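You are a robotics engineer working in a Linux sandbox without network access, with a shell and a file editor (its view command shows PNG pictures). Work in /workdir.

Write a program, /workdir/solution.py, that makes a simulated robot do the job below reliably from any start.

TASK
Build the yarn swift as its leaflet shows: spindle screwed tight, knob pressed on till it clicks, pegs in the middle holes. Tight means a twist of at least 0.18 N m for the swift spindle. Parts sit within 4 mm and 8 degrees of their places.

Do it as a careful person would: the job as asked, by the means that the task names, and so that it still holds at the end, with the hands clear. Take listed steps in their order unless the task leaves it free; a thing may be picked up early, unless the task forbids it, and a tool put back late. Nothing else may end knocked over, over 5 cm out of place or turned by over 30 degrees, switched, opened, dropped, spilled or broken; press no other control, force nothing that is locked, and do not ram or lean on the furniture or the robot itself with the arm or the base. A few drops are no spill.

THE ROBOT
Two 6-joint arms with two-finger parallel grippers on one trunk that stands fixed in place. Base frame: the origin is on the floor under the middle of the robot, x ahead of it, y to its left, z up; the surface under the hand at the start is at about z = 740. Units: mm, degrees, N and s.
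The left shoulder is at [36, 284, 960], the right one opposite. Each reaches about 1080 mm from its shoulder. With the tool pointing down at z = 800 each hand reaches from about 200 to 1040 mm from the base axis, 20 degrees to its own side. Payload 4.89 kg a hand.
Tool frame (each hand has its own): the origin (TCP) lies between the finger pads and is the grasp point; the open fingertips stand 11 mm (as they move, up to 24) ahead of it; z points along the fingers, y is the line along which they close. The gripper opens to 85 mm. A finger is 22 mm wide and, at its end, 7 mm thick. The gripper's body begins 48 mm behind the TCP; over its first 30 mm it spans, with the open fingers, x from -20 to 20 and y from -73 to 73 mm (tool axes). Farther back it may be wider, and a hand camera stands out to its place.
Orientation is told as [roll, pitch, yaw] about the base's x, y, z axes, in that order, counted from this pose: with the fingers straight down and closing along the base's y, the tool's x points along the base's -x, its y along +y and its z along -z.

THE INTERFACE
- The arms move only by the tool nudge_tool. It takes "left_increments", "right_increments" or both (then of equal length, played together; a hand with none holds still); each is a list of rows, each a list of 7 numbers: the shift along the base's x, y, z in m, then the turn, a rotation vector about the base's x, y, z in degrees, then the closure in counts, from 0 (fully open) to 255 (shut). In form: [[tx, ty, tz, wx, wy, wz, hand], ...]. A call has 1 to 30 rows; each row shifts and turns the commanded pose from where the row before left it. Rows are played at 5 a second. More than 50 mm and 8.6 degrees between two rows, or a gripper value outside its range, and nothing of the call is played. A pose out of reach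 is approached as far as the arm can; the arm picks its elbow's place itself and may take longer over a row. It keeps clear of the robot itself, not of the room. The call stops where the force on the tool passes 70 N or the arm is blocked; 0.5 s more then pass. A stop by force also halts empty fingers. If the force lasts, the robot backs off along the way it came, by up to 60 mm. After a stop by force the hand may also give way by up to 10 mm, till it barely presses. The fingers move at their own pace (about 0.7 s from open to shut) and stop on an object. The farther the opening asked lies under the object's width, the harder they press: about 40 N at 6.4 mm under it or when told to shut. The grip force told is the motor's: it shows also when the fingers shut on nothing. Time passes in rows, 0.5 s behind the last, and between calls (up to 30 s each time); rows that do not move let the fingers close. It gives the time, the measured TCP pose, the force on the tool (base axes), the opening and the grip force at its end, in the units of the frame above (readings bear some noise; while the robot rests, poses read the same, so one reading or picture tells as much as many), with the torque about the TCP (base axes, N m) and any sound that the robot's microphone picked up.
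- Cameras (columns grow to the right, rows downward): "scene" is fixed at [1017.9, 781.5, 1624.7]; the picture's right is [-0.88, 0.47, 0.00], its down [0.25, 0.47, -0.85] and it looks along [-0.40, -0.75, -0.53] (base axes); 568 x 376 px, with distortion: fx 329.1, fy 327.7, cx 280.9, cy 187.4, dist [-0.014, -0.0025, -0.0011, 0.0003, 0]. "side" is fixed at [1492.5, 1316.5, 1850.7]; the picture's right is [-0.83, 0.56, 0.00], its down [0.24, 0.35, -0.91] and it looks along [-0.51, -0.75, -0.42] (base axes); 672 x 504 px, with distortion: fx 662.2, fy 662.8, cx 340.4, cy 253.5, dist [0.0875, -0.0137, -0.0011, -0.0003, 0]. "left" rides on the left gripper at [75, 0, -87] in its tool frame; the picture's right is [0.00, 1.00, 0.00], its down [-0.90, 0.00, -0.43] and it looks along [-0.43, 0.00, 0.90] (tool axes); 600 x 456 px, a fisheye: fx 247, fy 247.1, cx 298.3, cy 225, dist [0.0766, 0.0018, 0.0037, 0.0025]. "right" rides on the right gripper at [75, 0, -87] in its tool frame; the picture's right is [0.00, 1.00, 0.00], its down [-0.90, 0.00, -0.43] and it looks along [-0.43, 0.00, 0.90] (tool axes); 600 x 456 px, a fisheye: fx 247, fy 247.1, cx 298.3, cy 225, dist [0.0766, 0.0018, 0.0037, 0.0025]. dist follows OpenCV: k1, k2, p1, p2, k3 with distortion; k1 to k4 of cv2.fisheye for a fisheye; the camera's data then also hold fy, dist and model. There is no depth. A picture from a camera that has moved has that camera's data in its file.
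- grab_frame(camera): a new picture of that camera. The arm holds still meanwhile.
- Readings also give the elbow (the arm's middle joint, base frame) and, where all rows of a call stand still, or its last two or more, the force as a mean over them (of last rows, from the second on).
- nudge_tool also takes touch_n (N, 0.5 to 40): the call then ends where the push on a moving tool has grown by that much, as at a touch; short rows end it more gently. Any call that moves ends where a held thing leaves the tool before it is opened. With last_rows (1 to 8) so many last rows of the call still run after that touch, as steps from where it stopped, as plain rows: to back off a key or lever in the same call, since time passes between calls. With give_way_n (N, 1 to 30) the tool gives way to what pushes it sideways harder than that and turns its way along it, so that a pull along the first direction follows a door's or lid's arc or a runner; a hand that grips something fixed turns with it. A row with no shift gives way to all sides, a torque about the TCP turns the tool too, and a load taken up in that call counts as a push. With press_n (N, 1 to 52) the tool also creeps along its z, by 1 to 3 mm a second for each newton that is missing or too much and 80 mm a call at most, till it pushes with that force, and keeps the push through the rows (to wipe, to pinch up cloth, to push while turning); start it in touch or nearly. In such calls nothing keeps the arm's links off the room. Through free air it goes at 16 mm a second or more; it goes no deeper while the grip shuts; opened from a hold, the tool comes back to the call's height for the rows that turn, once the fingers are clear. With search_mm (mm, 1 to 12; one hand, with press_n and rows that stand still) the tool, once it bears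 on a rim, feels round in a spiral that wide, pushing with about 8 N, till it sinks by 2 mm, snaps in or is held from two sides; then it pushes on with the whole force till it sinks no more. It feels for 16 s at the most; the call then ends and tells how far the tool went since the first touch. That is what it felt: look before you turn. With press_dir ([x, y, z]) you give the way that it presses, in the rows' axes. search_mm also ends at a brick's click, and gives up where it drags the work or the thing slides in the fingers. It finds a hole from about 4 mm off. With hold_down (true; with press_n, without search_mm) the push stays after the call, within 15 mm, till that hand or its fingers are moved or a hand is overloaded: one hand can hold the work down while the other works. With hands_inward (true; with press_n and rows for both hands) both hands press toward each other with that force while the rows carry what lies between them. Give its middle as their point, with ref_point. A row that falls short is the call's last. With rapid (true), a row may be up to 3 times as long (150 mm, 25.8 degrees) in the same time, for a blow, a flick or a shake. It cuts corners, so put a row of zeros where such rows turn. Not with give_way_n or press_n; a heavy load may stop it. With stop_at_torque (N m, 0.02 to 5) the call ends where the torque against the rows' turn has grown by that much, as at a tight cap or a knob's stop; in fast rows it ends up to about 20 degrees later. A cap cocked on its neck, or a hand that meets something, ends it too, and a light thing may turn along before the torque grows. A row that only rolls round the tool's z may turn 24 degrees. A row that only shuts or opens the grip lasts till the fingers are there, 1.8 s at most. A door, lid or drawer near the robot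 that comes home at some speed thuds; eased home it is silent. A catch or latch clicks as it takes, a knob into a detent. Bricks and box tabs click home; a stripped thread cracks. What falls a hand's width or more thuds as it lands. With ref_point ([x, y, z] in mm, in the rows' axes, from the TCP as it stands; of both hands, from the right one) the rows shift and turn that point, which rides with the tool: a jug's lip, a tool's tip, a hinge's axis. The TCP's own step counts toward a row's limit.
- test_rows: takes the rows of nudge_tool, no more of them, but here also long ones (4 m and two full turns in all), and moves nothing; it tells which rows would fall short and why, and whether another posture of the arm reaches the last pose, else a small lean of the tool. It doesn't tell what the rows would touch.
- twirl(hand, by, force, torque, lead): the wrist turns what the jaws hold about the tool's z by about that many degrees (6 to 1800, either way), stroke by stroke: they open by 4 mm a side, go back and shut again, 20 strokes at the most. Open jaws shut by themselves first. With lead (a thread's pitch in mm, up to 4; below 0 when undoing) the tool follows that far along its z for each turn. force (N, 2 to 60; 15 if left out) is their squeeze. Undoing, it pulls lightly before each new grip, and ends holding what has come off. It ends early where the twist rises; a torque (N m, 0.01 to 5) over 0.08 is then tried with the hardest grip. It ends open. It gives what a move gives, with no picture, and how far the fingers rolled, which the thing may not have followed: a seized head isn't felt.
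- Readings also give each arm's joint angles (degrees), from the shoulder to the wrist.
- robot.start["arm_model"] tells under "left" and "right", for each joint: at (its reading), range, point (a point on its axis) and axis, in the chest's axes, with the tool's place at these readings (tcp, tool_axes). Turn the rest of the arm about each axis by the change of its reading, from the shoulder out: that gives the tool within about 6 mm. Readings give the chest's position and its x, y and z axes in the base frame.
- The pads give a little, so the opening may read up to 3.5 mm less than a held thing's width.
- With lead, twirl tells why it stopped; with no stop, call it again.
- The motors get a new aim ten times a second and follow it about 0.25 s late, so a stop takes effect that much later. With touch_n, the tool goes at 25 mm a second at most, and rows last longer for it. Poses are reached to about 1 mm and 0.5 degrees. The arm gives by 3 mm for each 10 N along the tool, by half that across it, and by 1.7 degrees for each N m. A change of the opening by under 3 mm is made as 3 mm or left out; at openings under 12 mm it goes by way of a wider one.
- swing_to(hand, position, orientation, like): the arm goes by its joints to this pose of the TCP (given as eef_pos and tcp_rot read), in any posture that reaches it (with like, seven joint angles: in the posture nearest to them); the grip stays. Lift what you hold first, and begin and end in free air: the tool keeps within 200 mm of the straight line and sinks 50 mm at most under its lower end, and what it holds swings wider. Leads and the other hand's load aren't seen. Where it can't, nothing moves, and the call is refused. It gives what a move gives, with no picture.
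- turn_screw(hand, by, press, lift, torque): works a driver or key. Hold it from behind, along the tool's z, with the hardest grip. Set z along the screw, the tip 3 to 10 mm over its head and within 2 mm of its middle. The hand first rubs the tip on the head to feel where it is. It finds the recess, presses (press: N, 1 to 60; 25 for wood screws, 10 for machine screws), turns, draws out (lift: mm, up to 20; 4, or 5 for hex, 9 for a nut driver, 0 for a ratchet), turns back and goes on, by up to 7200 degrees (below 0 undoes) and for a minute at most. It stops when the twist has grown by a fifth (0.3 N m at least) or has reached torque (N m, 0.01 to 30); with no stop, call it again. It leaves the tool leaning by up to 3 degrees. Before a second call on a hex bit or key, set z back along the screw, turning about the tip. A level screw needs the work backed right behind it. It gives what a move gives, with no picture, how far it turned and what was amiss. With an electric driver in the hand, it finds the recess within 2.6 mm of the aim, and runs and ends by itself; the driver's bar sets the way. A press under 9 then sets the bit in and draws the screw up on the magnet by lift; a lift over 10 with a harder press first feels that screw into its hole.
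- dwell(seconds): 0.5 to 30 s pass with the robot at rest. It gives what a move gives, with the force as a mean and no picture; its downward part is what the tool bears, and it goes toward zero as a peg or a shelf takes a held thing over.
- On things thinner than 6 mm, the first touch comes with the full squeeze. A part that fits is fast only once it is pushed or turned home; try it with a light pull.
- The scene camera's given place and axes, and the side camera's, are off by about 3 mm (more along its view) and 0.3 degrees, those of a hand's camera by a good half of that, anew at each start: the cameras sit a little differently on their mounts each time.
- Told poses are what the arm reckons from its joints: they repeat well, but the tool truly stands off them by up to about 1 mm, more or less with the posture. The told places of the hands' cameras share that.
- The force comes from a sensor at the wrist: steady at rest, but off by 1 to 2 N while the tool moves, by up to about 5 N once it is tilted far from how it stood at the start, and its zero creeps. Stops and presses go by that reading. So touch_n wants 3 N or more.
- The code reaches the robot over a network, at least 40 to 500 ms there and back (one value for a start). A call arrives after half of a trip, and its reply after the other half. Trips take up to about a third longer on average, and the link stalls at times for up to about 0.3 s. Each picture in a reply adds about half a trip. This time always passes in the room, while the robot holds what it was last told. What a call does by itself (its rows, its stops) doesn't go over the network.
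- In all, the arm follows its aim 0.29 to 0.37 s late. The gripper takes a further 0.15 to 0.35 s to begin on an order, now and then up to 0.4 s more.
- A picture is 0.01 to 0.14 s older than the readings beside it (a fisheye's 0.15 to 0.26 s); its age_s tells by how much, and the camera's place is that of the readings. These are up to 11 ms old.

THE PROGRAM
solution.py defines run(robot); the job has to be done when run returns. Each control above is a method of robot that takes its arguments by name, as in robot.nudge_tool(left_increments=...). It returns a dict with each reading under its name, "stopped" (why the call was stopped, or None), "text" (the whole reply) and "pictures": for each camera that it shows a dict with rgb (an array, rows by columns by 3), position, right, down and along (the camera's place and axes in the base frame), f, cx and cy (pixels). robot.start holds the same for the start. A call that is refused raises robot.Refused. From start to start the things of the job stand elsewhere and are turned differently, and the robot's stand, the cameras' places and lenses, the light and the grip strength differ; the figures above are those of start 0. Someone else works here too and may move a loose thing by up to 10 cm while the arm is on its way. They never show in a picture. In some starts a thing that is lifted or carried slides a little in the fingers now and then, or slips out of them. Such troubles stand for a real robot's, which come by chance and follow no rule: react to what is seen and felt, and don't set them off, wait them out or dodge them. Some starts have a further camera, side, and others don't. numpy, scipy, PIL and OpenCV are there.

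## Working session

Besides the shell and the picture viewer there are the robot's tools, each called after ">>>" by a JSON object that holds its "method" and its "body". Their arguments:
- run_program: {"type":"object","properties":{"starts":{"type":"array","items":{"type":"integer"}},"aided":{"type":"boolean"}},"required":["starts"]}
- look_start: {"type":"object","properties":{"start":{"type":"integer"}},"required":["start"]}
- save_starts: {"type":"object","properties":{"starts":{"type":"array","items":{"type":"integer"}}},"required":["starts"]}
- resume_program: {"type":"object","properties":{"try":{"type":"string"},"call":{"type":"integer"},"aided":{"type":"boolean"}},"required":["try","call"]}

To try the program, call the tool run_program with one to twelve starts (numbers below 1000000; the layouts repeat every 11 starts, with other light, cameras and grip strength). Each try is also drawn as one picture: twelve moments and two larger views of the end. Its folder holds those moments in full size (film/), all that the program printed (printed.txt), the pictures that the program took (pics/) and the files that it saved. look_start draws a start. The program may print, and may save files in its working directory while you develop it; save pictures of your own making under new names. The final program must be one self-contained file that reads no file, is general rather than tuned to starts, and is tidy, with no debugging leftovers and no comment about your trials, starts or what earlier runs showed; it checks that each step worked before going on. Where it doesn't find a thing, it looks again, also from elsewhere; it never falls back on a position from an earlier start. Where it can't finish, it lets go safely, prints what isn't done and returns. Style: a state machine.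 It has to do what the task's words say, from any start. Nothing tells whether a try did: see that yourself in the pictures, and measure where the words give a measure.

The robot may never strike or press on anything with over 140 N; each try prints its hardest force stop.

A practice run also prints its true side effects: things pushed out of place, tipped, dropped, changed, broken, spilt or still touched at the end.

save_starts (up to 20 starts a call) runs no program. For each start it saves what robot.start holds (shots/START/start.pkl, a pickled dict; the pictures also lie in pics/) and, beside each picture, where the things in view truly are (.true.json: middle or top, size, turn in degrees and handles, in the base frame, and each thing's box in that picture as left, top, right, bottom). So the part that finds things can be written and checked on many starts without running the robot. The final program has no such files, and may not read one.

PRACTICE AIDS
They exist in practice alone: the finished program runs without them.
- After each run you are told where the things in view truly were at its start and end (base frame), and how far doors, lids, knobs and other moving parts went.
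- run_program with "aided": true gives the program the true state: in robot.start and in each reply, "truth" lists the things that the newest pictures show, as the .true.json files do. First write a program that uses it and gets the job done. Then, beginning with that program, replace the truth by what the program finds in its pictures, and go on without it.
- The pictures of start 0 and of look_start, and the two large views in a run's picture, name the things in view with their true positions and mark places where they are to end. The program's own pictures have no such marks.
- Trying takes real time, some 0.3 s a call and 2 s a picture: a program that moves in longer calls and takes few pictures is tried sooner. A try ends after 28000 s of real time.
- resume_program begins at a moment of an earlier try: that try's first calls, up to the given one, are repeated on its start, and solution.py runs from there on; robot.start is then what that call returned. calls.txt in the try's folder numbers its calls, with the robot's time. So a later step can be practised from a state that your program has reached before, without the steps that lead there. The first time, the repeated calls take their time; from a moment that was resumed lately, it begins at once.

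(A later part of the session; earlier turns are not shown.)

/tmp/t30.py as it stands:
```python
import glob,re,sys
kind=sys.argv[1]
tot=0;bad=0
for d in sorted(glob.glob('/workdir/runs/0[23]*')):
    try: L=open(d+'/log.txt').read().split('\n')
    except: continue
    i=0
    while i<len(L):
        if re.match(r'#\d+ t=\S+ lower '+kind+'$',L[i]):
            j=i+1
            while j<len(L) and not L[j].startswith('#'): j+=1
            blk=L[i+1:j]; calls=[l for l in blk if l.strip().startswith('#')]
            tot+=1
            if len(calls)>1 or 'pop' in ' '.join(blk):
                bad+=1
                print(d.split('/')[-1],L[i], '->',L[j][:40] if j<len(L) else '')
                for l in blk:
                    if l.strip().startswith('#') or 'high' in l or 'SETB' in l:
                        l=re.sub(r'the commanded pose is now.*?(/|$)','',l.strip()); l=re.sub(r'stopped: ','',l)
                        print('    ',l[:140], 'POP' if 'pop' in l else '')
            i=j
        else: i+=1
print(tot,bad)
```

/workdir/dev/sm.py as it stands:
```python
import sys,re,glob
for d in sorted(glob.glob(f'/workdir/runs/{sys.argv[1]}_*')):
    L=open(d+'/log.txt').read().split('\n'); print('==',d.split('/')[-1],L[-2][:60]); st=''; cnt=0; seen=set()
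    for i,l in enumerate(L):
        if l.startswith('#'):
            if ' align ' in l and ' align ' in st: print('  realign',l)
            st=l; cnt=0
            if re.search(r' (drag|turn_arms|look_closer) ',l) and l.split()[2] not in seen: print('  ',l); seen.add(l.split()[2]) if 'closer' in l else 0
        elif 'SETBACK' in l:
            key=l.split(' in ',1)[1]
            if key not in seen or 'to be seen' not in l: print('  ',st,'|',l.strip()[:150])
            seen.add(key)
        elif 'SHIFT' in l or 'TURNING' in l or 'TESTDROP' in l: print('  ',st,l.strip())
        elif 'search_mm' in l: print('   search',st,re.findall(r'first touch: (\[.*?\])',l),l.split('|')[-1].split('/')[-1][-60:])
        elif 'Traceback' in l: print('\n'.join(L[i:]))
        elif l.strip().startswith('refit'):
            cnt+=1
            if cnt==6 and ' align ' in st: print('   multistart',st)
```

>>> {"method": "run_program", "body": {"starts": [137,146,147,148,149,150,151,152], "aided": true}}

```text
start 137: the program ran to its end; ended at 995 s after 569 calls; force stops 0; side effects: none; picture: runs/037_start137/film.png
truly, at the start (base frame, mm): lower swift foot middle [656.0, -21.0, 750.0], turned 135.0 degrees; upper swift foot middle [805.0, 60.0, 750.0], turned 90.0 degrees; bearing washer middle [668.0, 119.0, 744.0], turned 142.0 degrees; swift arm middle [870.0, 26.0, 748.0], turned -95.0 degrees; swift arm middle [976.0, 72.0, 748.0], turned -82.0 degrees; swift peg middle [449.0, 102.0, 788.0], turned -160.0 degrees; yarn roller middle [352.0, 59.0, 762.0], turned -107.0 degrees; swift peg middle [464.0, 59.0, 788.0], turned -160.0 degrees; yarn roller middle [361.0, -11.0, 762.0], turned -160.0 degrees; swift peg middle [479.0, 17.0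, 788.0], turned -160.0 degrees; yarn roller middle [365.0, -136.0, 762.0], turned -23.0 degrees; swift peg middle [494.0, -25.0, 788.0], turned -160.0 degrees; yarn roller middle [436.0, 180.0, 762.0], turned 40.0 degrees; swift spindle middle [472.0, -157.0, 755.0], turned 153.0 degrees; swift knob middle [609.0, 174.0, 750.0], turned -99.0 degrees; yarn swift leaflet middle [786.0, -287.0, 873.0], turned -170.0 degrees
truly, at the end (base frame, mm): lower swift foot middle [657.0, -23.0, 750.0], turned 153.0 degrees; upper swift foot middle [657.0, -23.0, 750.0], turned 62.0 degrees; bearing washer middle [657.0, -23.0, 780.0], turned 128.0 degrees; swift arm middle [657.0, -23.0, 792.0], turned -73.0 degrees; swift arm middle [657.0, -23.0, 792.0], turned -163.0 degrees; swift peg middle [630.0, 63.0, 822.0], turned -161.0 degrees; yarn roller middle [571.0, -50.0, 826.0], turned -107.0 degrees; swift peg middle [743.0, 3.0, 822.0], turned -160.0 degrees; yarn roller middle [630.0, 64.0, 826.0], turned -145.0 degrees; swift peg middle [683.0, -109.0, 822.0], turned -162.0 degrees; yarn roller middle [742.0, 3.0, 826.0], turned 7.0 degrees; swift peg middle [571.0, -49.0, 822.0], turned -172.0 degrees; yarn roller middle [683.0, -108.0, 826.0], turned 26.0 degrees; swift spindle middle [657.0, -23.0, 777.0], turned 83.0 degrees; swift knob middle [657.0, -23.0, 812.0], turned -109.0 degrees; peg block middle [480.0, 12.0, 753.0], turned -160.0 degrees
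The yarn swift is built.

start 146: the program ran to its end; ended at 1070 s after 588 calls; force stops 0; side effects: none; picture: runs/037_start146/film.png
truly, at the start (base frame, mm): lower swift foot middle [681.0, 140.0, 750.0], turned -14.0 degrees; upper swift foot middle [839.0, 59.0, 750.0], turned -89.0 degrees; bearing washer middle [510.0, -36.0, 744.0], turned 154.0 degrees; swift arm middle [902.0, 48.0, 748.0], turned -93.0 degrees; swift arm middle [992.0, 31.0, 748.0], turned -86.0 degrees; swift peg middle [438.0, 114.0, 788.0], turned 180.0 degrees; yarn roller middle [594.0, 20.0, 762.0], turned 166.0 degrees; swift peg middle [438.0, 69.0, 788.0], turned 180.0 degrees; yarn roller middle [467.0, 169.0, 762.0], turned -63.0 degrees; swift peg middle [438.0, 24.0, 788.0], turned 180.0 degrees; yarn roller middle [303.0, -200.0, 762.0], turned 58.0 degrees; swift peg middle [437.0, -21.0, 788.0], turned 180.0 degrees; yarn roller middle [356.0, 191.0, 762.0], turned 106.0 degrees; swift spindle middle [591.0, -57.0, 755.0], turned 46.0 degrees; swift knob middle [522.0, 145.0, 750.0], turned 177.0 degrees; yarn swift leaflet middle [613.0, -237.0, 873.0], turned 174.0 degrees
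truly, at the end (base frame, mm): lower swift foot middle [731.0, 32.0, 750.0], turned -102.0 degrees; upper swift foot middle [731.0, 33.0, 750.0], turned -12.0 degrees; bearing washer middle [731.0, 32.0, 780.0], turned 170.0 degrees; swift arm middle [731.0, 33.0, 792.0], turned -59.0 degrees; swift arm middle [731.0, 33.0, 792.0], turned -149.0 degrees; swift peg middle [808.0, 79.0, 822.0], turned -111.0 degrees; yarn roller middle [685.0, 110.0, 826.0], turned -172.0 degrees; swift peg middle [654.0, -14.0, 822.0], turned -178.0 degrees; yarn roller middle [808.0, 78.0, 826.0], turned 28.0 degrees; swift peg middle [685.0, 110.0, 822.0], turned -167.0 degrees; yarn roller middle [776.0, -44.0, 826.0], turned 98.0 degrees; swift peg middle [776.0, -45.0, 822.0], turned -172.0 degrees; yarn roller middle [654.0, -14.0, 826.0], turned 82.0 degrees; swift spindle middle [731.0, 32.0, 777.0], turned -81.0 degrees; swift knob middle [731.0, 32.0, 812.0], turned 177.0 degrees; peg block middle [438.0, 19.0, 753.0], turned 180.0 degrees
Setback: the upper foot is no longer where it was.
The yarn swift is built.

start 147: the simulator could not run this start; take another

start 148: the program ran to its end; ended at 916 s after 561 calls; force stops 0; side effects: none; picture: runs/037_start148/film.png
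truly, at the start (base frame, mm): lower swift foot middle [656.0, -21.0, 750.0], turned 135.0 degrees; upper swift foot middle [805.0, 60.0, 750.0], turned 90.0 degrees; bearing washer middle [668.0, 119.0, 744.0], turned 142.0 degrees; swift arm middle [870.0, 26.0, 748.0], turned -95.0 degrees; swift arm middle [976.0, 72.0, 748.0], turned -82.0 degrees; swift peg middle [449.0, 102.0, 788.0], turned -160.0 degrees; yarn roller middle [352.0, 59.0, 762.0], turned -107.0 degrees; swift peg middle [464.0, 59.0, 788.0], turned -160.0 degrees; yarn roller middle [361.0, -11.0, 762.0], turned -160.0 degrees; swift peg middle [479.0, 17.0, 788.0], turned -160.0 degrees; yarn roller middle [365.0, -136.0, 762.0], turned -23.0 degrees; swift peg middle [494.0, -25.0, 788.0], turned -160.0 degrees; yarn roller middle [436.0, 180.0, 762.0], turned 40.0 degrees; swift spindle middle [472.0, -157.0, 755.0], turned 153.0 degrees; swift knob middle [609.0, 174.0, 750.0], turned -99.0 degrees; yarn swift leaflet middle [786.0, -287.0, 873.0], turned -170.0 degrees
truly, at the end (base frame, mm): lower swift foot middle [655.0, -25.0, 750.0], turned 152.0 degrees; upper swift foot middle [655.0, -25.0, 750.0], turned 61.0 degrees; bearing washer middle [655.0, -25.0, 780.0], turned 127.0 degrees; swift arm middle [655.0, -25.0, 792.0], turned -73.0 degrees; swift arm middle [655.0, -25.0, 792.0], turned -163.0 degrees; swift peg middle [628.0, 61.0, 822.0], turned -160.0 degrees; yarn roller middle [570.0, -51.0, 826.0], turned -107.0 degrees; swift peg middle [741.0, 2.0, 822.0], turned -160.0 degrees; yarn roller middle [682.0, -111.0, 826.0], turned -144.0 degrees; swift peg middle [682.0, -111.0, 822.0], turned -160.0 degrees; yarn roller middle [740.0, 2.0, 826.0], turned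 7.0 degrees; swift peg middle [569.0, -51.0, 822.0], turned -160.0 degrees; yarn roller middle [629.0, 62.0, 826.0], turned 40.0 degrees; swift spindle middle [655.0, -25.0, 777.0], turned 71.0 degrees; swift knob middle [655.0, -25.0, 812.0], turned -112.0 degrees; peg block middle [481.0, 12.0, 753.0], turned -161.0 degrees
The yarn swift is built.

start 149: the program ran to its end; ended at 1474 s after 762 calls; force stops 0; side effects: none; picture: runs/037_start149/film.png
truly, at the start (base frame, mm): lower swift foot middle [654.0, -147.0, 750.0], turned -76.0 degrees; upper swift foot middle [813.0, -141.0, 750.0], turned 79.0 degrees; bearing washer middle [599.0, 22.0, 744.0], turned 99.0 degrees; swift arm middle [921.0, -29.0, 748.0], turned -81.0 degrees; swift arm middle [1056.0, -51.0, 748.0], turned -92.0 degrees; swift peg middle [500.0, 27.0, 788.0], turned -180.0 degrees; yarn roller middle [575.0, -159.0, 762.0], turned -69.0 degrees; swift peg middle [500.0, -18.0, 788.0], turned 180.0 degrees; yarn roller middle [652.0, 85.0, 762.0], turned 165.0 degrees; swift peg middle [500.0, -63.0, 788.0], turned -180.0 degrees; yarn roller middle [436.0, 82.0, 762.0], turned 10.0 degrees; swift peg middle [500.0, -108.0, 788.0], turned -180.0 degrees; yarn roller middle [736.0, 42.0, 762.0], turned 166.0 degrees; swift spindle middle [402.0, -208.0, 755.0], turned -164.0 degrees; swift knob middle [389.0, -25.0, 750.0], turned -177.0 degrees; yarn swift leaflet middle [632.0, -399.0, 873.0], turned -175.0 degrees
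truly, at the end (base frame, mm): lower swift foot middle [664.0, -108.0, 750.0], turned -120.0 degrees; upper swift foot middle [664.0, -108.0, 750.0], turned 150.0 degrees; bearing washer middle [664.0, -108.0, 780.0], turned 98.0 degrees; swift arm middle [665.0, -109.0, 792.0], turned -74.0 degrees; swift arm middle [664.0, -109.0, 792.0], turned -164.0 degrees; swift peg middle [690.0, -195.0, 822.0], turned -177.0 degrees; yarn roller middle [639.0, -21.0, 826.0], turned -52.0 degrees; swift peg middle [751.0, -84.0, 822.0], turned 179.0 degrees; yarn roller middle [690.0, -195.0, 826.0], turned 68.0 degrees; swift peg middle [640.0, -22.0, 822.0], turned -165.0 degrees; yarn roller middle [577.0, -133.0, 826.0], turned -8.0 degrees; swift peg middle [578.0, -133.0, 822.0], turned -179.0 degrees; yarn roller middle [750.0, -85.0, 826.0], turned 173.0 degrees; swift spindle middle [664.0, -108.0, 777.0], turned 16.0 degrees; swift knob middle [664.0, -108.0, 812.0], turned -163.0 degrees; peg block middle [500.0, -68.0, 753.0], turned 180.0 degrees
Setback: the hand did not get there: stopped in row 5 (left hand): the held thing left the tool; the commanded pose is now the measured one.
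Setback: the hand did not get there: stopped in row 3 (left hand): the held thing left the tool; the commanded pose is now the measured one.
Setback: the hand did not get there: stopped in row 10 (left hand): the held thing left the tool; the commanded pose is now the measured one.
Setback: the hand did not get there: stopped in row 6 (left hand): the held thing left the tool; the commanded pose is now the measured one.
Setback: the hand did not get there: stopped in row 14 (left hand): the held thing left the tool; the commanded pose is now the measured one.
The yarn swift is built.

start 150: the program ran to its end; ended at 1138 s after 647 calls; force stops 0; side effects: none; picture: runs/037_start150/film.png
truly, at the start (base frame, mm): lower swift foot middle [766.0, -135.0, 750.0], turned 90.0 degrees; upper swift foot middle [840.0, -141.0, 750.0], turned -87.0 degrees; bearing washer middle [340.0, -240.0, 744.0], turned -149.0 degrees; swift arm middle [898.0, -137.0, 748.0], turned -93.0 degrees; swift arm middle [964.0, -128.0, 748.0], turned -97.0 degrees; swift peg middle [451.0, -102.0, 788.0], turned -174.0 degrees; yarn roller middle [382.0, -133.0, 762.0], turned -172.0 degrees; swift peg middle [456.0, -147.0, 788.0], turned -174.0 degrees; yarn roller middle [610.0, -87.0, 762.0], turned -107.0 degrees; swift peg middle [460.0, -192.0, 788.0], turned -174.0 degrees; yarn roller middle [683.0, -47.0, 762.0], turned -101.0 degrees; swift peg middle [465.0, -237.0, 788.0], turned -174.0 degrees; yarn roller middle [614.0, -172.0, 762.0], turned 95.0 degrees; swift spindle middle [654.0, -221.0, 755.0], turned -130.0 degrees; swift knob middle [510.0, -6.0, 750.0], turned -17.0 degrees; yarn swift leaflet middle [606.0, -442.0, 873.0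], turned -178.0 degrees
truly, at the end (base frame, mm): lower swift foot middle [693.0, -37.0, 750.0], turned 46.0 degrees; upper swift foot middle [693.0, -37.0, 750.0], turned -44.0 degrees; bearing washer middle [693.0, -36.0, 780.0], turned -120.0 degrees; swift arm middle [693.0, -37.0, 792.0], turned -89.0 degrees; swift arm middle [693.0, -37.0, 792.0], turned 1.0 degrees; swift peg middle [603.0, -37.0, 822.0], turned -158.0 degrees; yarn roller middle [603.0, -37.0, 826.0], turned -157.0 degrees; swift peg middle [694.0, -127.0, 822.0], turned -157.0 degrees; yarn roller middle [695.0, -127.0, 826.0], turned -84.0 degrees; swift peg middle [693.0, 53.0, 822.0], turned -143.0 degrees; yarn roller middle [693.0, 53.0, 826.0], turned -83.0 degrees; swift peg middle [784.0, -35.0, 822.0], turned -145.0 degrees; yarn roller middle [784.0, -35.0, 826.0], turned 113.0 degrees; swift spindle middle [693.0, -37.0, 777.0], turned -109.0 degrees; swift knob middle [693.0, -37.0, 812.0], turned -17.0 degrees; peg block middle [461.0, -197.0, 753.0], turned -174.0 degrees
The yarn swift is built.

start 151: the program ran to its end; ended at 1743 s after 908 calls; force stops 0; side effects: none; picture: runs/037_start151/film.png
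truly, at the start (base frame, mm): lower swift foot middle [725.0, -15.0, 750.0], turned 86.0 degrees; upper swift foot middle [804.0, 18.0, 750.0], turned -101.0 degrees; bearing washer middle [565.0, -112.0, 744.0], turned 42.0 degrees; swift arm middle [885.0, 2.0, 748.0], turned -88.0 degrees; swift arm middle [978.0, 42.0, 748.0], turned -92.0 degrees; swift peg middle [462.0, 31.0, 788.0], turned 175.0 degrees; yarn roller middle [626.0, 8.0, 762.0], turned -39.0 degrees; swift peg middle [458.0, -14.0, 788.0], turned 175.0 degrees; yarn roller middle [562.0, 28.0, 762.0], turned 178.0 degrees; swift peg middle [454.0, -59.0, 788.0], turned 175.0 degrees; yarn roller middle [496.0, 137.0, 762.0], turned 22.0 degrees; swift peg middle [450.0, -104.0, 788.0], turned 175.0 degrees; yarn roller middle [362.0, 17.0, 762.0], turned -57.0 degrees; swift spindle middle [372.0, -132.0, 755.0], turned 161.0 degrees; swift knob middle [543.0, 194.0, 750.0], turned 57.0 degrees; yarn swift leaflet middle [741.0, -251.0, 873.0], turned 179.0 degrees
truly, at the end (base frame, mm): lower swift foot middle [742.0, 135.0, 750.0], turned 71.0 degrees; upper swift foot middle [742.0, 135.0, 750.0], turned -19.0 degrees; bearing washer middle [742.0, 136.0, 780.0], turned 76.0 degrees; swift arm middle [742.0, 135.0, 792.0], turned -26.0 degrees; swift arm middle [742.0, 135.0, 792.0], turned -116.0 degrees; swift peg middle [769.0, 214.0, 831.0], turned -118.0 degrees; yarn roller middle [767.0, 214.0, 835.0], turned -39.0 degrees; swift peg middle [703.0, 54.0, 822.0], turned -172.0 degrees; yarn roller middle [662.0, 175.0, 826.0], turned -134.0 degrees; swift peg middle [661.0, 176.0, 822.0], turned -80.0 degrees; yarn roller middle [768.0, 15.0, 754.0], turned 44.0 degrees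; swift peg middle [823.0, 95.0, 823.0], turned -155.0 degrees; yarn roller middle [570.0, 48.0, 762.0], turned 6.0 degrees; swift spindle middle [742.0, 135.0, 777.0], turned 104.0 degrees; swift knob middle [600.0, 45.0, 750.0], turned 13.0 degrees; peg block middle [453.0, -64.0, 753.0], turned 175.0 degrees
Setback: the hand did not get there: stopped in row 29 (left hand): the held thing left the tool; the commanded pose is now the measured one.
Setback: the swift is not seen where it stood.
Setback: the roller is not seen in the jaws.
Setback: the roller is not seen in the jaws.
Setback: the hand did not get there: out of reach.
Setback: the roller is not seen in the jaws.
Setback: the peg does not keep still.
Setback: the peg is not seen in its place.
Setback: the peg is not to be seen.
Setback: the peg is not to be seen.
Not done: the peg is not fitted; the roller is not fitted; the knob has not clicked.

start 152: the program ran to its end; ended at 1038 s after 602 calls; force stops 0; side effects: none; picture: runs/037_start152/film.png
truly, at the start (base frame, mm): lower swift foot middle [620.0, 16.0, 750.0], turned 159.0 degrees; upper swift foot middle [801.0, -16.0, 750.0], turned -103.0 degrees; bearing washer middle [621.0, -110.0, 744.0], turned -176.0 degrees; swift arm middle [893.0, -29.0, 748.0], turned -86.0 degrees; swift arm middle [974.0, 16.0, 748.0], turned -100.0 degrees; swift peg middle [454.0, 51.0, 788.0], turned 175.0 degrees; yarn roller middle [336.0, -210.0, 762.0], turned -177.0 degrees; swift peg middle [451.0, 6.0, 788.0], turned 175.0 degrees; yarn roller middle [367.0, -4.0, 762.0], turned -146.0 degrees; swift peg middle [447.0, -39.0, 788.0], turned 175.0 degrees; yarn roller middle [475.0, 126.0, 762.0], turned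 142.0 degrees; swift peg middle [443.0, -84.0, 788.0], turned 175.0 degrees; yarn roller middle [330.0, 69.0, 762.0], turned 1.0 degrees; swift spindle middle [560.0, -170.0, 755.0], turned -15.0 degrees; swift knob middle [550.0, 136.0, 750.0], turned 70.0 degrees; yarn swift leaflet middle [673.0, -352.0, 873.0], turned 178.0 degrees
truly, at the end (base frame, mm): lower swift foot middle [625.0, -23.0, 750.0], turned 132.0 degrees; upper swift foot middle [625.0, -23.0, 750.0], turned -137.0 degrees; bearing washer middle [626.0, -23.0, 780.0], turned -176.0 degrees; swift arm middle [625.0, -23.0, 792.0], turned -92.0 degrees; swift arm middle [625.0, -23.0, 792.0], turned 178.0 degrees; swift peg middle [535.0, -21.0, 822.0], turned 177.0 degrees; yarn roller middle [621.0, -113.0, 826.0], turned -157.0 degrees; swift peg middle [622.0, -113.0, 822.0], turned 176.0 degrees; yarn roller middle [714.0, -26.0, 826.0], turned -129.0 degrees; swift peg middle [628.0, 67.0, 822.0], turned -169.0 degrees; yarn roller middle [534.0, -21.0, 826.0], turned 127.0 degrees; swift peg middle [714.0, -26.0, 822.0], turned -169.0 degrees; yarn roller middle [629.0, 67.0, 826.0], turned 8.0 degrees; swift spindle middle [625.0, -23.0, 777.0], turned -28.0 degrees; swift knob middle [625.0, -23.0, 812.0], turned 55.0 degrees; peg block middle [446.0, -44.0, 753.0], turned 175.0 degrees
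The yarn swift is built.
```

```bash
cd /workdir; python3 dev/sm.py 037 | cut -c1-200; python3 /tmp/t30.py peg | grep -A4 "^037" | head -60
```

```text
== 037_start137 END 994.7 569
   #31 t=62.6 look_closer 
   #89 t=180.5 plan spindle SHIFT [ 466.6 -165.5  753.6] -> [ 476.  -180.   754.4] width 29 spare 16 lean 0 roll -74
   multistart #235 t=457.1 align lower arm
   multistart #265 t=505.8 align upper arm
   search #298 t=554.5 lower knob ['[1.7, 0.9, -0.4]']  the left tool went since the first touch: [1.7, 0.9, -0.4]
   multistart #411 t=739.4 align peg
   multistart #422 t=753.9 align peg
   multistart #430 t=766.7 align peg
== 037_start146 END 1070.2 588
   #63 t=132.2 pick upper foot | SETBACK #67 in pick: the upper foot is no longer where it was
   multistart #128 t=253.9 align spindle
   search #239 t=485.8 lower lower arm ['[-1.0, 1.2, -18.0]'] ain, or is held from two sides; the commanded pose is now th
   #251 t=505.7 plan upper arm SHIFT [990.9  30.7 748.5] -> [884.  72. 748.] width 28 spare 16 lean 42 roll 96
   multistart #292 t=570.2 align upper arm
   search #325 t=622.2 lower knob ['[-1.1, 0.3, -5.6]'] ain, or is held from two sides; the commanded pose is now th
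   multistart #364 t=685.8 align peg
== 037_start148 END 916.1 561
   #87 t=152.0 plan spindle SHIFT [ 467.7 -165.4  753.8] -> [ 452.  -180.   754.4] width 29 spare 16 lean 0 roll -73
   multistart #101 t=170.7 align spindle
   #114 t=186.0 plan spindle SHIFT [ 451.9 -180.7  756.1] -> [ 452.  -180.   754.4] width 29 spare 16 lean 0 roll 107
   search #137 t=223.6 lower spindle ['[-0.8, -2.0, -9.7]'] ain, or is held from two sides; the commanded pose is now th
   multistart #304 t=527.5 align knob
   multistart #397 t=659.1 align peg
   multistart #422 t=695.5 align peg
== 037_start149 END 1473.8 762
   #34 t=89.5 plan roller SHIFT [ 575.6 -159.1  762.6] -> [ 548.  -240.   762.5] width 30 spare 16 lean 0 roll -7
   multistart #74 t=157.3 align lower foot
   #129 t=247.8 carry spindle | SETBACK #130 in carry: the hand did not get there: stopped in row 5 (left hand): the held thing left the tool; the commanded pose is now the measured 
   #130 t=250.5 survey spindle | SETBACK #131 in survey: the hand did not get there: stopped in row 3 (left hand): the held thing left the tool; the commanded pose is now the measured
   #288 t=594.7 drag upper arm
   #319 t=664.6 plan upper arm SHIFT [1031.2  -21.1  748.4] -> [812. -36. 748.] width 28 spare 16 lean 42 roll 117
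   #356 t=724.9 carry upper arm | SETBACK #357 in carry: the hand did not get there: stopped in row 10 (left hand): the held thing left the tool; the commanded pose is now the measured
   #392 t=795.9 carry upper arm | SETBACK #393 in carry: the hand did not get there: stopped in row 6 (left hand): the held thing left the tool; the commanded pose is now the measured 
   multistart #546 t=1074.8 align peg
   multistart #576 t=1127.1 align peg
   #652 t=1263.3 carry roller | SETBACK #653 in carry: the hand did not get there: stopped in row 14 (left hand): the held thing left the tool; the commanded pose is now the measured
   #675 t=1308.7 plan roller SHIFT [713.4  19.7 754.2] -> [716.   60.  754.5] width 45 spare 16 lean 0 roll -68
   multistart #690 t=1336.4 align roller
== 037_start150 END 1138.0 647
   #34 t=81.9 plan roller SHIFT [682.3 -47.2 762.5] -> [ 548.  -120.   762.5] width 30 spare 16 lean 0 roll -3
   #59 t=121.4 plan roller SHIFT [609.3 -86.5 762.4] -> [ 548.  -192.   762.5] width 30 spare 16 lean 0 roll 2
   multistart #120 t=213.2 align upper foot
   #136 t=240.5 plan spindle SHIFT [ 659.2 -226.8  753.4] -> [ 680.  -180.   754.4] width 29 spare 16 lean 0 roll -3
   multistart #180 t=313.4 align spindle
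   search #182 t=314.4 lower spindle ['[-2.0, 0.1, -9.5]'] ain, or is held from two sides; the commanded pose is now th
   #315 t=579.4 drag upper arm
   multistart #360 t=680.7 align upper arm
   search #389 t=726.1 lower knob ['[-0.2, -0.7, -0.1]'] the left tool went since the first touch: [-0.2, -0.7, -0.1]
   multistart #484 t=881.2 align peg
== 037_start151 END 1742.8 908
   multistart #71 t=133.8 align upper foot
   #83 t=151.6 plan spindle SHIFT [ 367.6 -141.4  754.3] -> [ 356.  -144.   754.4] width 29 spare 16 lean 0 roll -60
   search #238 t=438.7 lower lower arm ['[-0.4, -0.1, -2.0]'] the left tool went since the first touch: [-0.4, -0.1, -2.0]
   #251 t=473.7 drag upper arm
   multistart #297 t=564.4 align upper arm
   multistart #417 t=748.1 align peg
   multistart #445 t=790.9 align peg
   #557 t=963.8 carry roller | SETBACK #558 in carry: the hand did not get there: stopped in row 29 (left hand): the held thing left the tool; the commanded pose is now the measured
   #580 t=1006.1 plan roller SHIFT [584.8  56.7 762.9] -> [584.  -12.  754.6] width 29 spare 16 lean 25 roll 62
   multistart #598 t=1035.5 align roller
   #598 t=1035.5 align roller | SETBACK #600 in align: the swift is not seen where it stood
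   #614 t=1062.2 plan roller SHIFT [585.   56.5 764.2] -> [584.  -12.  754.6] width 29 spare 16 lean 25 roll -120
   multistart #628 t=1088.0 align roller
   #628 t=1088.0 align roller | SETBACK #630 in align: the roller is not seen in the jaws
   multistart #631 t=1094.6 align roller
   #631 t=1094.6 align roller | SETBACK #633 in align: the roller is not seen in the jaws
   #658 t=1158.7 plan roller SHIFT [774.1  58.  827. ] -> [728.  -36.  762.5] width 30 spare 16 lean 0 roll 2
   #671 t=1175.2 carry roller | SETBACK #673 in carry: the hand did not get there: out of reach
   multistart #675 t=1186.3 align roller
   #675 t=1186.3 align roller | SETBACK #677 in align: the roller is not seen in the jaws
   #699 t=1219.4 look_closer roller
   multistart #786 t=1425.4 align peg
  realign #789 t=1430.6 align peg
  realign #792 t=1434.3 align peg
  realign #795 t=1438.1 align peg
  realign #798 t=1442.0 align peg
  realign #801 t=1445.7 align peg
  realign #804 t=1449.3 align peg
   #804 t=1449.3 align peg | SETBACK #806 in align: the peg does not keep still
   #842 t=1515.2 release peg | SETBACK #846 in release: the peg is not seen in its place
   #877 t=1602.1 choose peg | SETBACK #877 in choose: the peg is not to be seen
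== 037_start152 END 1038.3 602
   #85 t=159.0 plan spindle SHIFT [ 562.6 -163.5  754.6] -> [ 560.  -180.   754.4] width 29 spare 16 lean 0 roll -66
   multistart #96 t=181.0 align spindle
   multistart #126 t=225.9 align spindle
   search #128 t=226.9 lower spindle ['[1.1, -1.3, -9.7]'] ain, or is held from two sides; the commanded pose is now th
   search #249 t=459.8 lower lower arm ['[-0.7, 0.9, -18.0]'] ain, or is held from two sides; the commanded pose is now th
   #261 t=479.6 drag upper arm
   multistart #308 t=576.8 align upper arm
037_start137 #413 t=740.4 lower peg -> #422 t=753.9 align peg
     #418 748.1 {'touch_n': 5} p [632.7  65.1 866.5] F [-0.1, -0.3, 2.0] M [0.1, 0.03, 0.0] gap 11.5 | heard: pop / stopped in row 9 (left hand): POP
     #419 748.9 {'touch_n': 4} p [632.8  65.1 867. ] F [-0.1, 0.1, 2.0] M [0.02, 0.01, -0.01] gap 11.5 | stopped in row 1 (left hand): the force  
     #420 750.1 {'touch_n': 4} p [632.2  64.8 867. ] F [0.2, 0.4, 1.1] M [0.01, 0.08, -0.01] gap 11.5 | stopped in row 3 (left hand): the force o 
     high [ 1.1 -0.  26.6] 
037_start137 #424 t=754.9 lower peg -> #430 t=766.7 align peg
     #426 760.1 {'touch_n': 5} p [633.   63.5 866.8] F [-0.4, -0.1, 1.6] M [0.13, -0.02, 0.0] gap 11.5 | stopped in row 9 (left hand): the force  
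     #427 761.6 {'touch_n': 4} p [633.1  63.4 865.9] F [0.0, 0.1, 2.0] M [0.11, 0.05, -0.02] gap 11.5 | stopped in row 4 (left hand): the force o 
     #428 762.9 {'touch_n': 4} p [633.   63.6 865.2] F [-0.4, 0.7, 2.3] M [0.1, 0.04, -0.01] gap 11.5 | stopped in row 4 (left hand): the force o 
     high [ 1.6 -1.2 26.2] 
037_start146 #423 t=778.5 lower peg -> #427 t=786.1 release peg
     #426 784.2 {'touch_n': 5} p [777.5 -43.9 865.1] F [0.3, 0.0, -0.3] M [-0.01, 0.04, -0.01] gap 12.0 | stopped in row 9 (left hand): the force 
     #427 786.1 {'touch_n': 4} p [777.2 -43.5 858.1] F [0.0, 0.0, 0.6] M [-0.01, 0.01, 0.0] gap 12.0 | 
     high [ 0.5 -1.  -0. ] 
037_start150 #486 t=882.2 lower peg -> #489 t=888.7 release peg
     #488 886.7 {'touch_n': 5} p [690.9  53.8 866.2] F [-0.1, 0.5, -0.4] M [-0.08, -0.06, -0.03] gap 11.9 | stopped in row 9 (left hand): the for 
     #489 888.7 {'touch_n': 4} p [690.8  54.3 858.5] F [0.8, 0.2, 0.5] M [0.02, 0.09, 0.01] gap 11.9 | 
     high [ 0.6 -0.  -0.1] 
037_start152 #380 t=682.4 lower peg -> #389 t=696.7 align peg
     #385 689.6 {'touch_n': 5} p [ 621.4 -112.9  866.9] F [0.0, -0.1, 2.5] M [-0.14, 0.0, -0.01] gap 11.5 | stopped in row 9 (left hand): the for 
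     #386 691.0 {'touch_n': 4} p [ 621.9 -112.6  866.7] F [-0.2, -0.4, 3.1] M [-0.05, -0.04, -0.02] gap 11.5 | stopped in row 4 (left hand): the  
     #387 692.5 {'touch_n': 4} p [ 622.2 -112.1  865.4] F [-0.1, 0.8, 1.2] M [-0.11, -0.01, -0.01] gap 11.5 | stopped in row 4 (left hand): the f 
     high [ 0.1 -0.6 26.7] 
```

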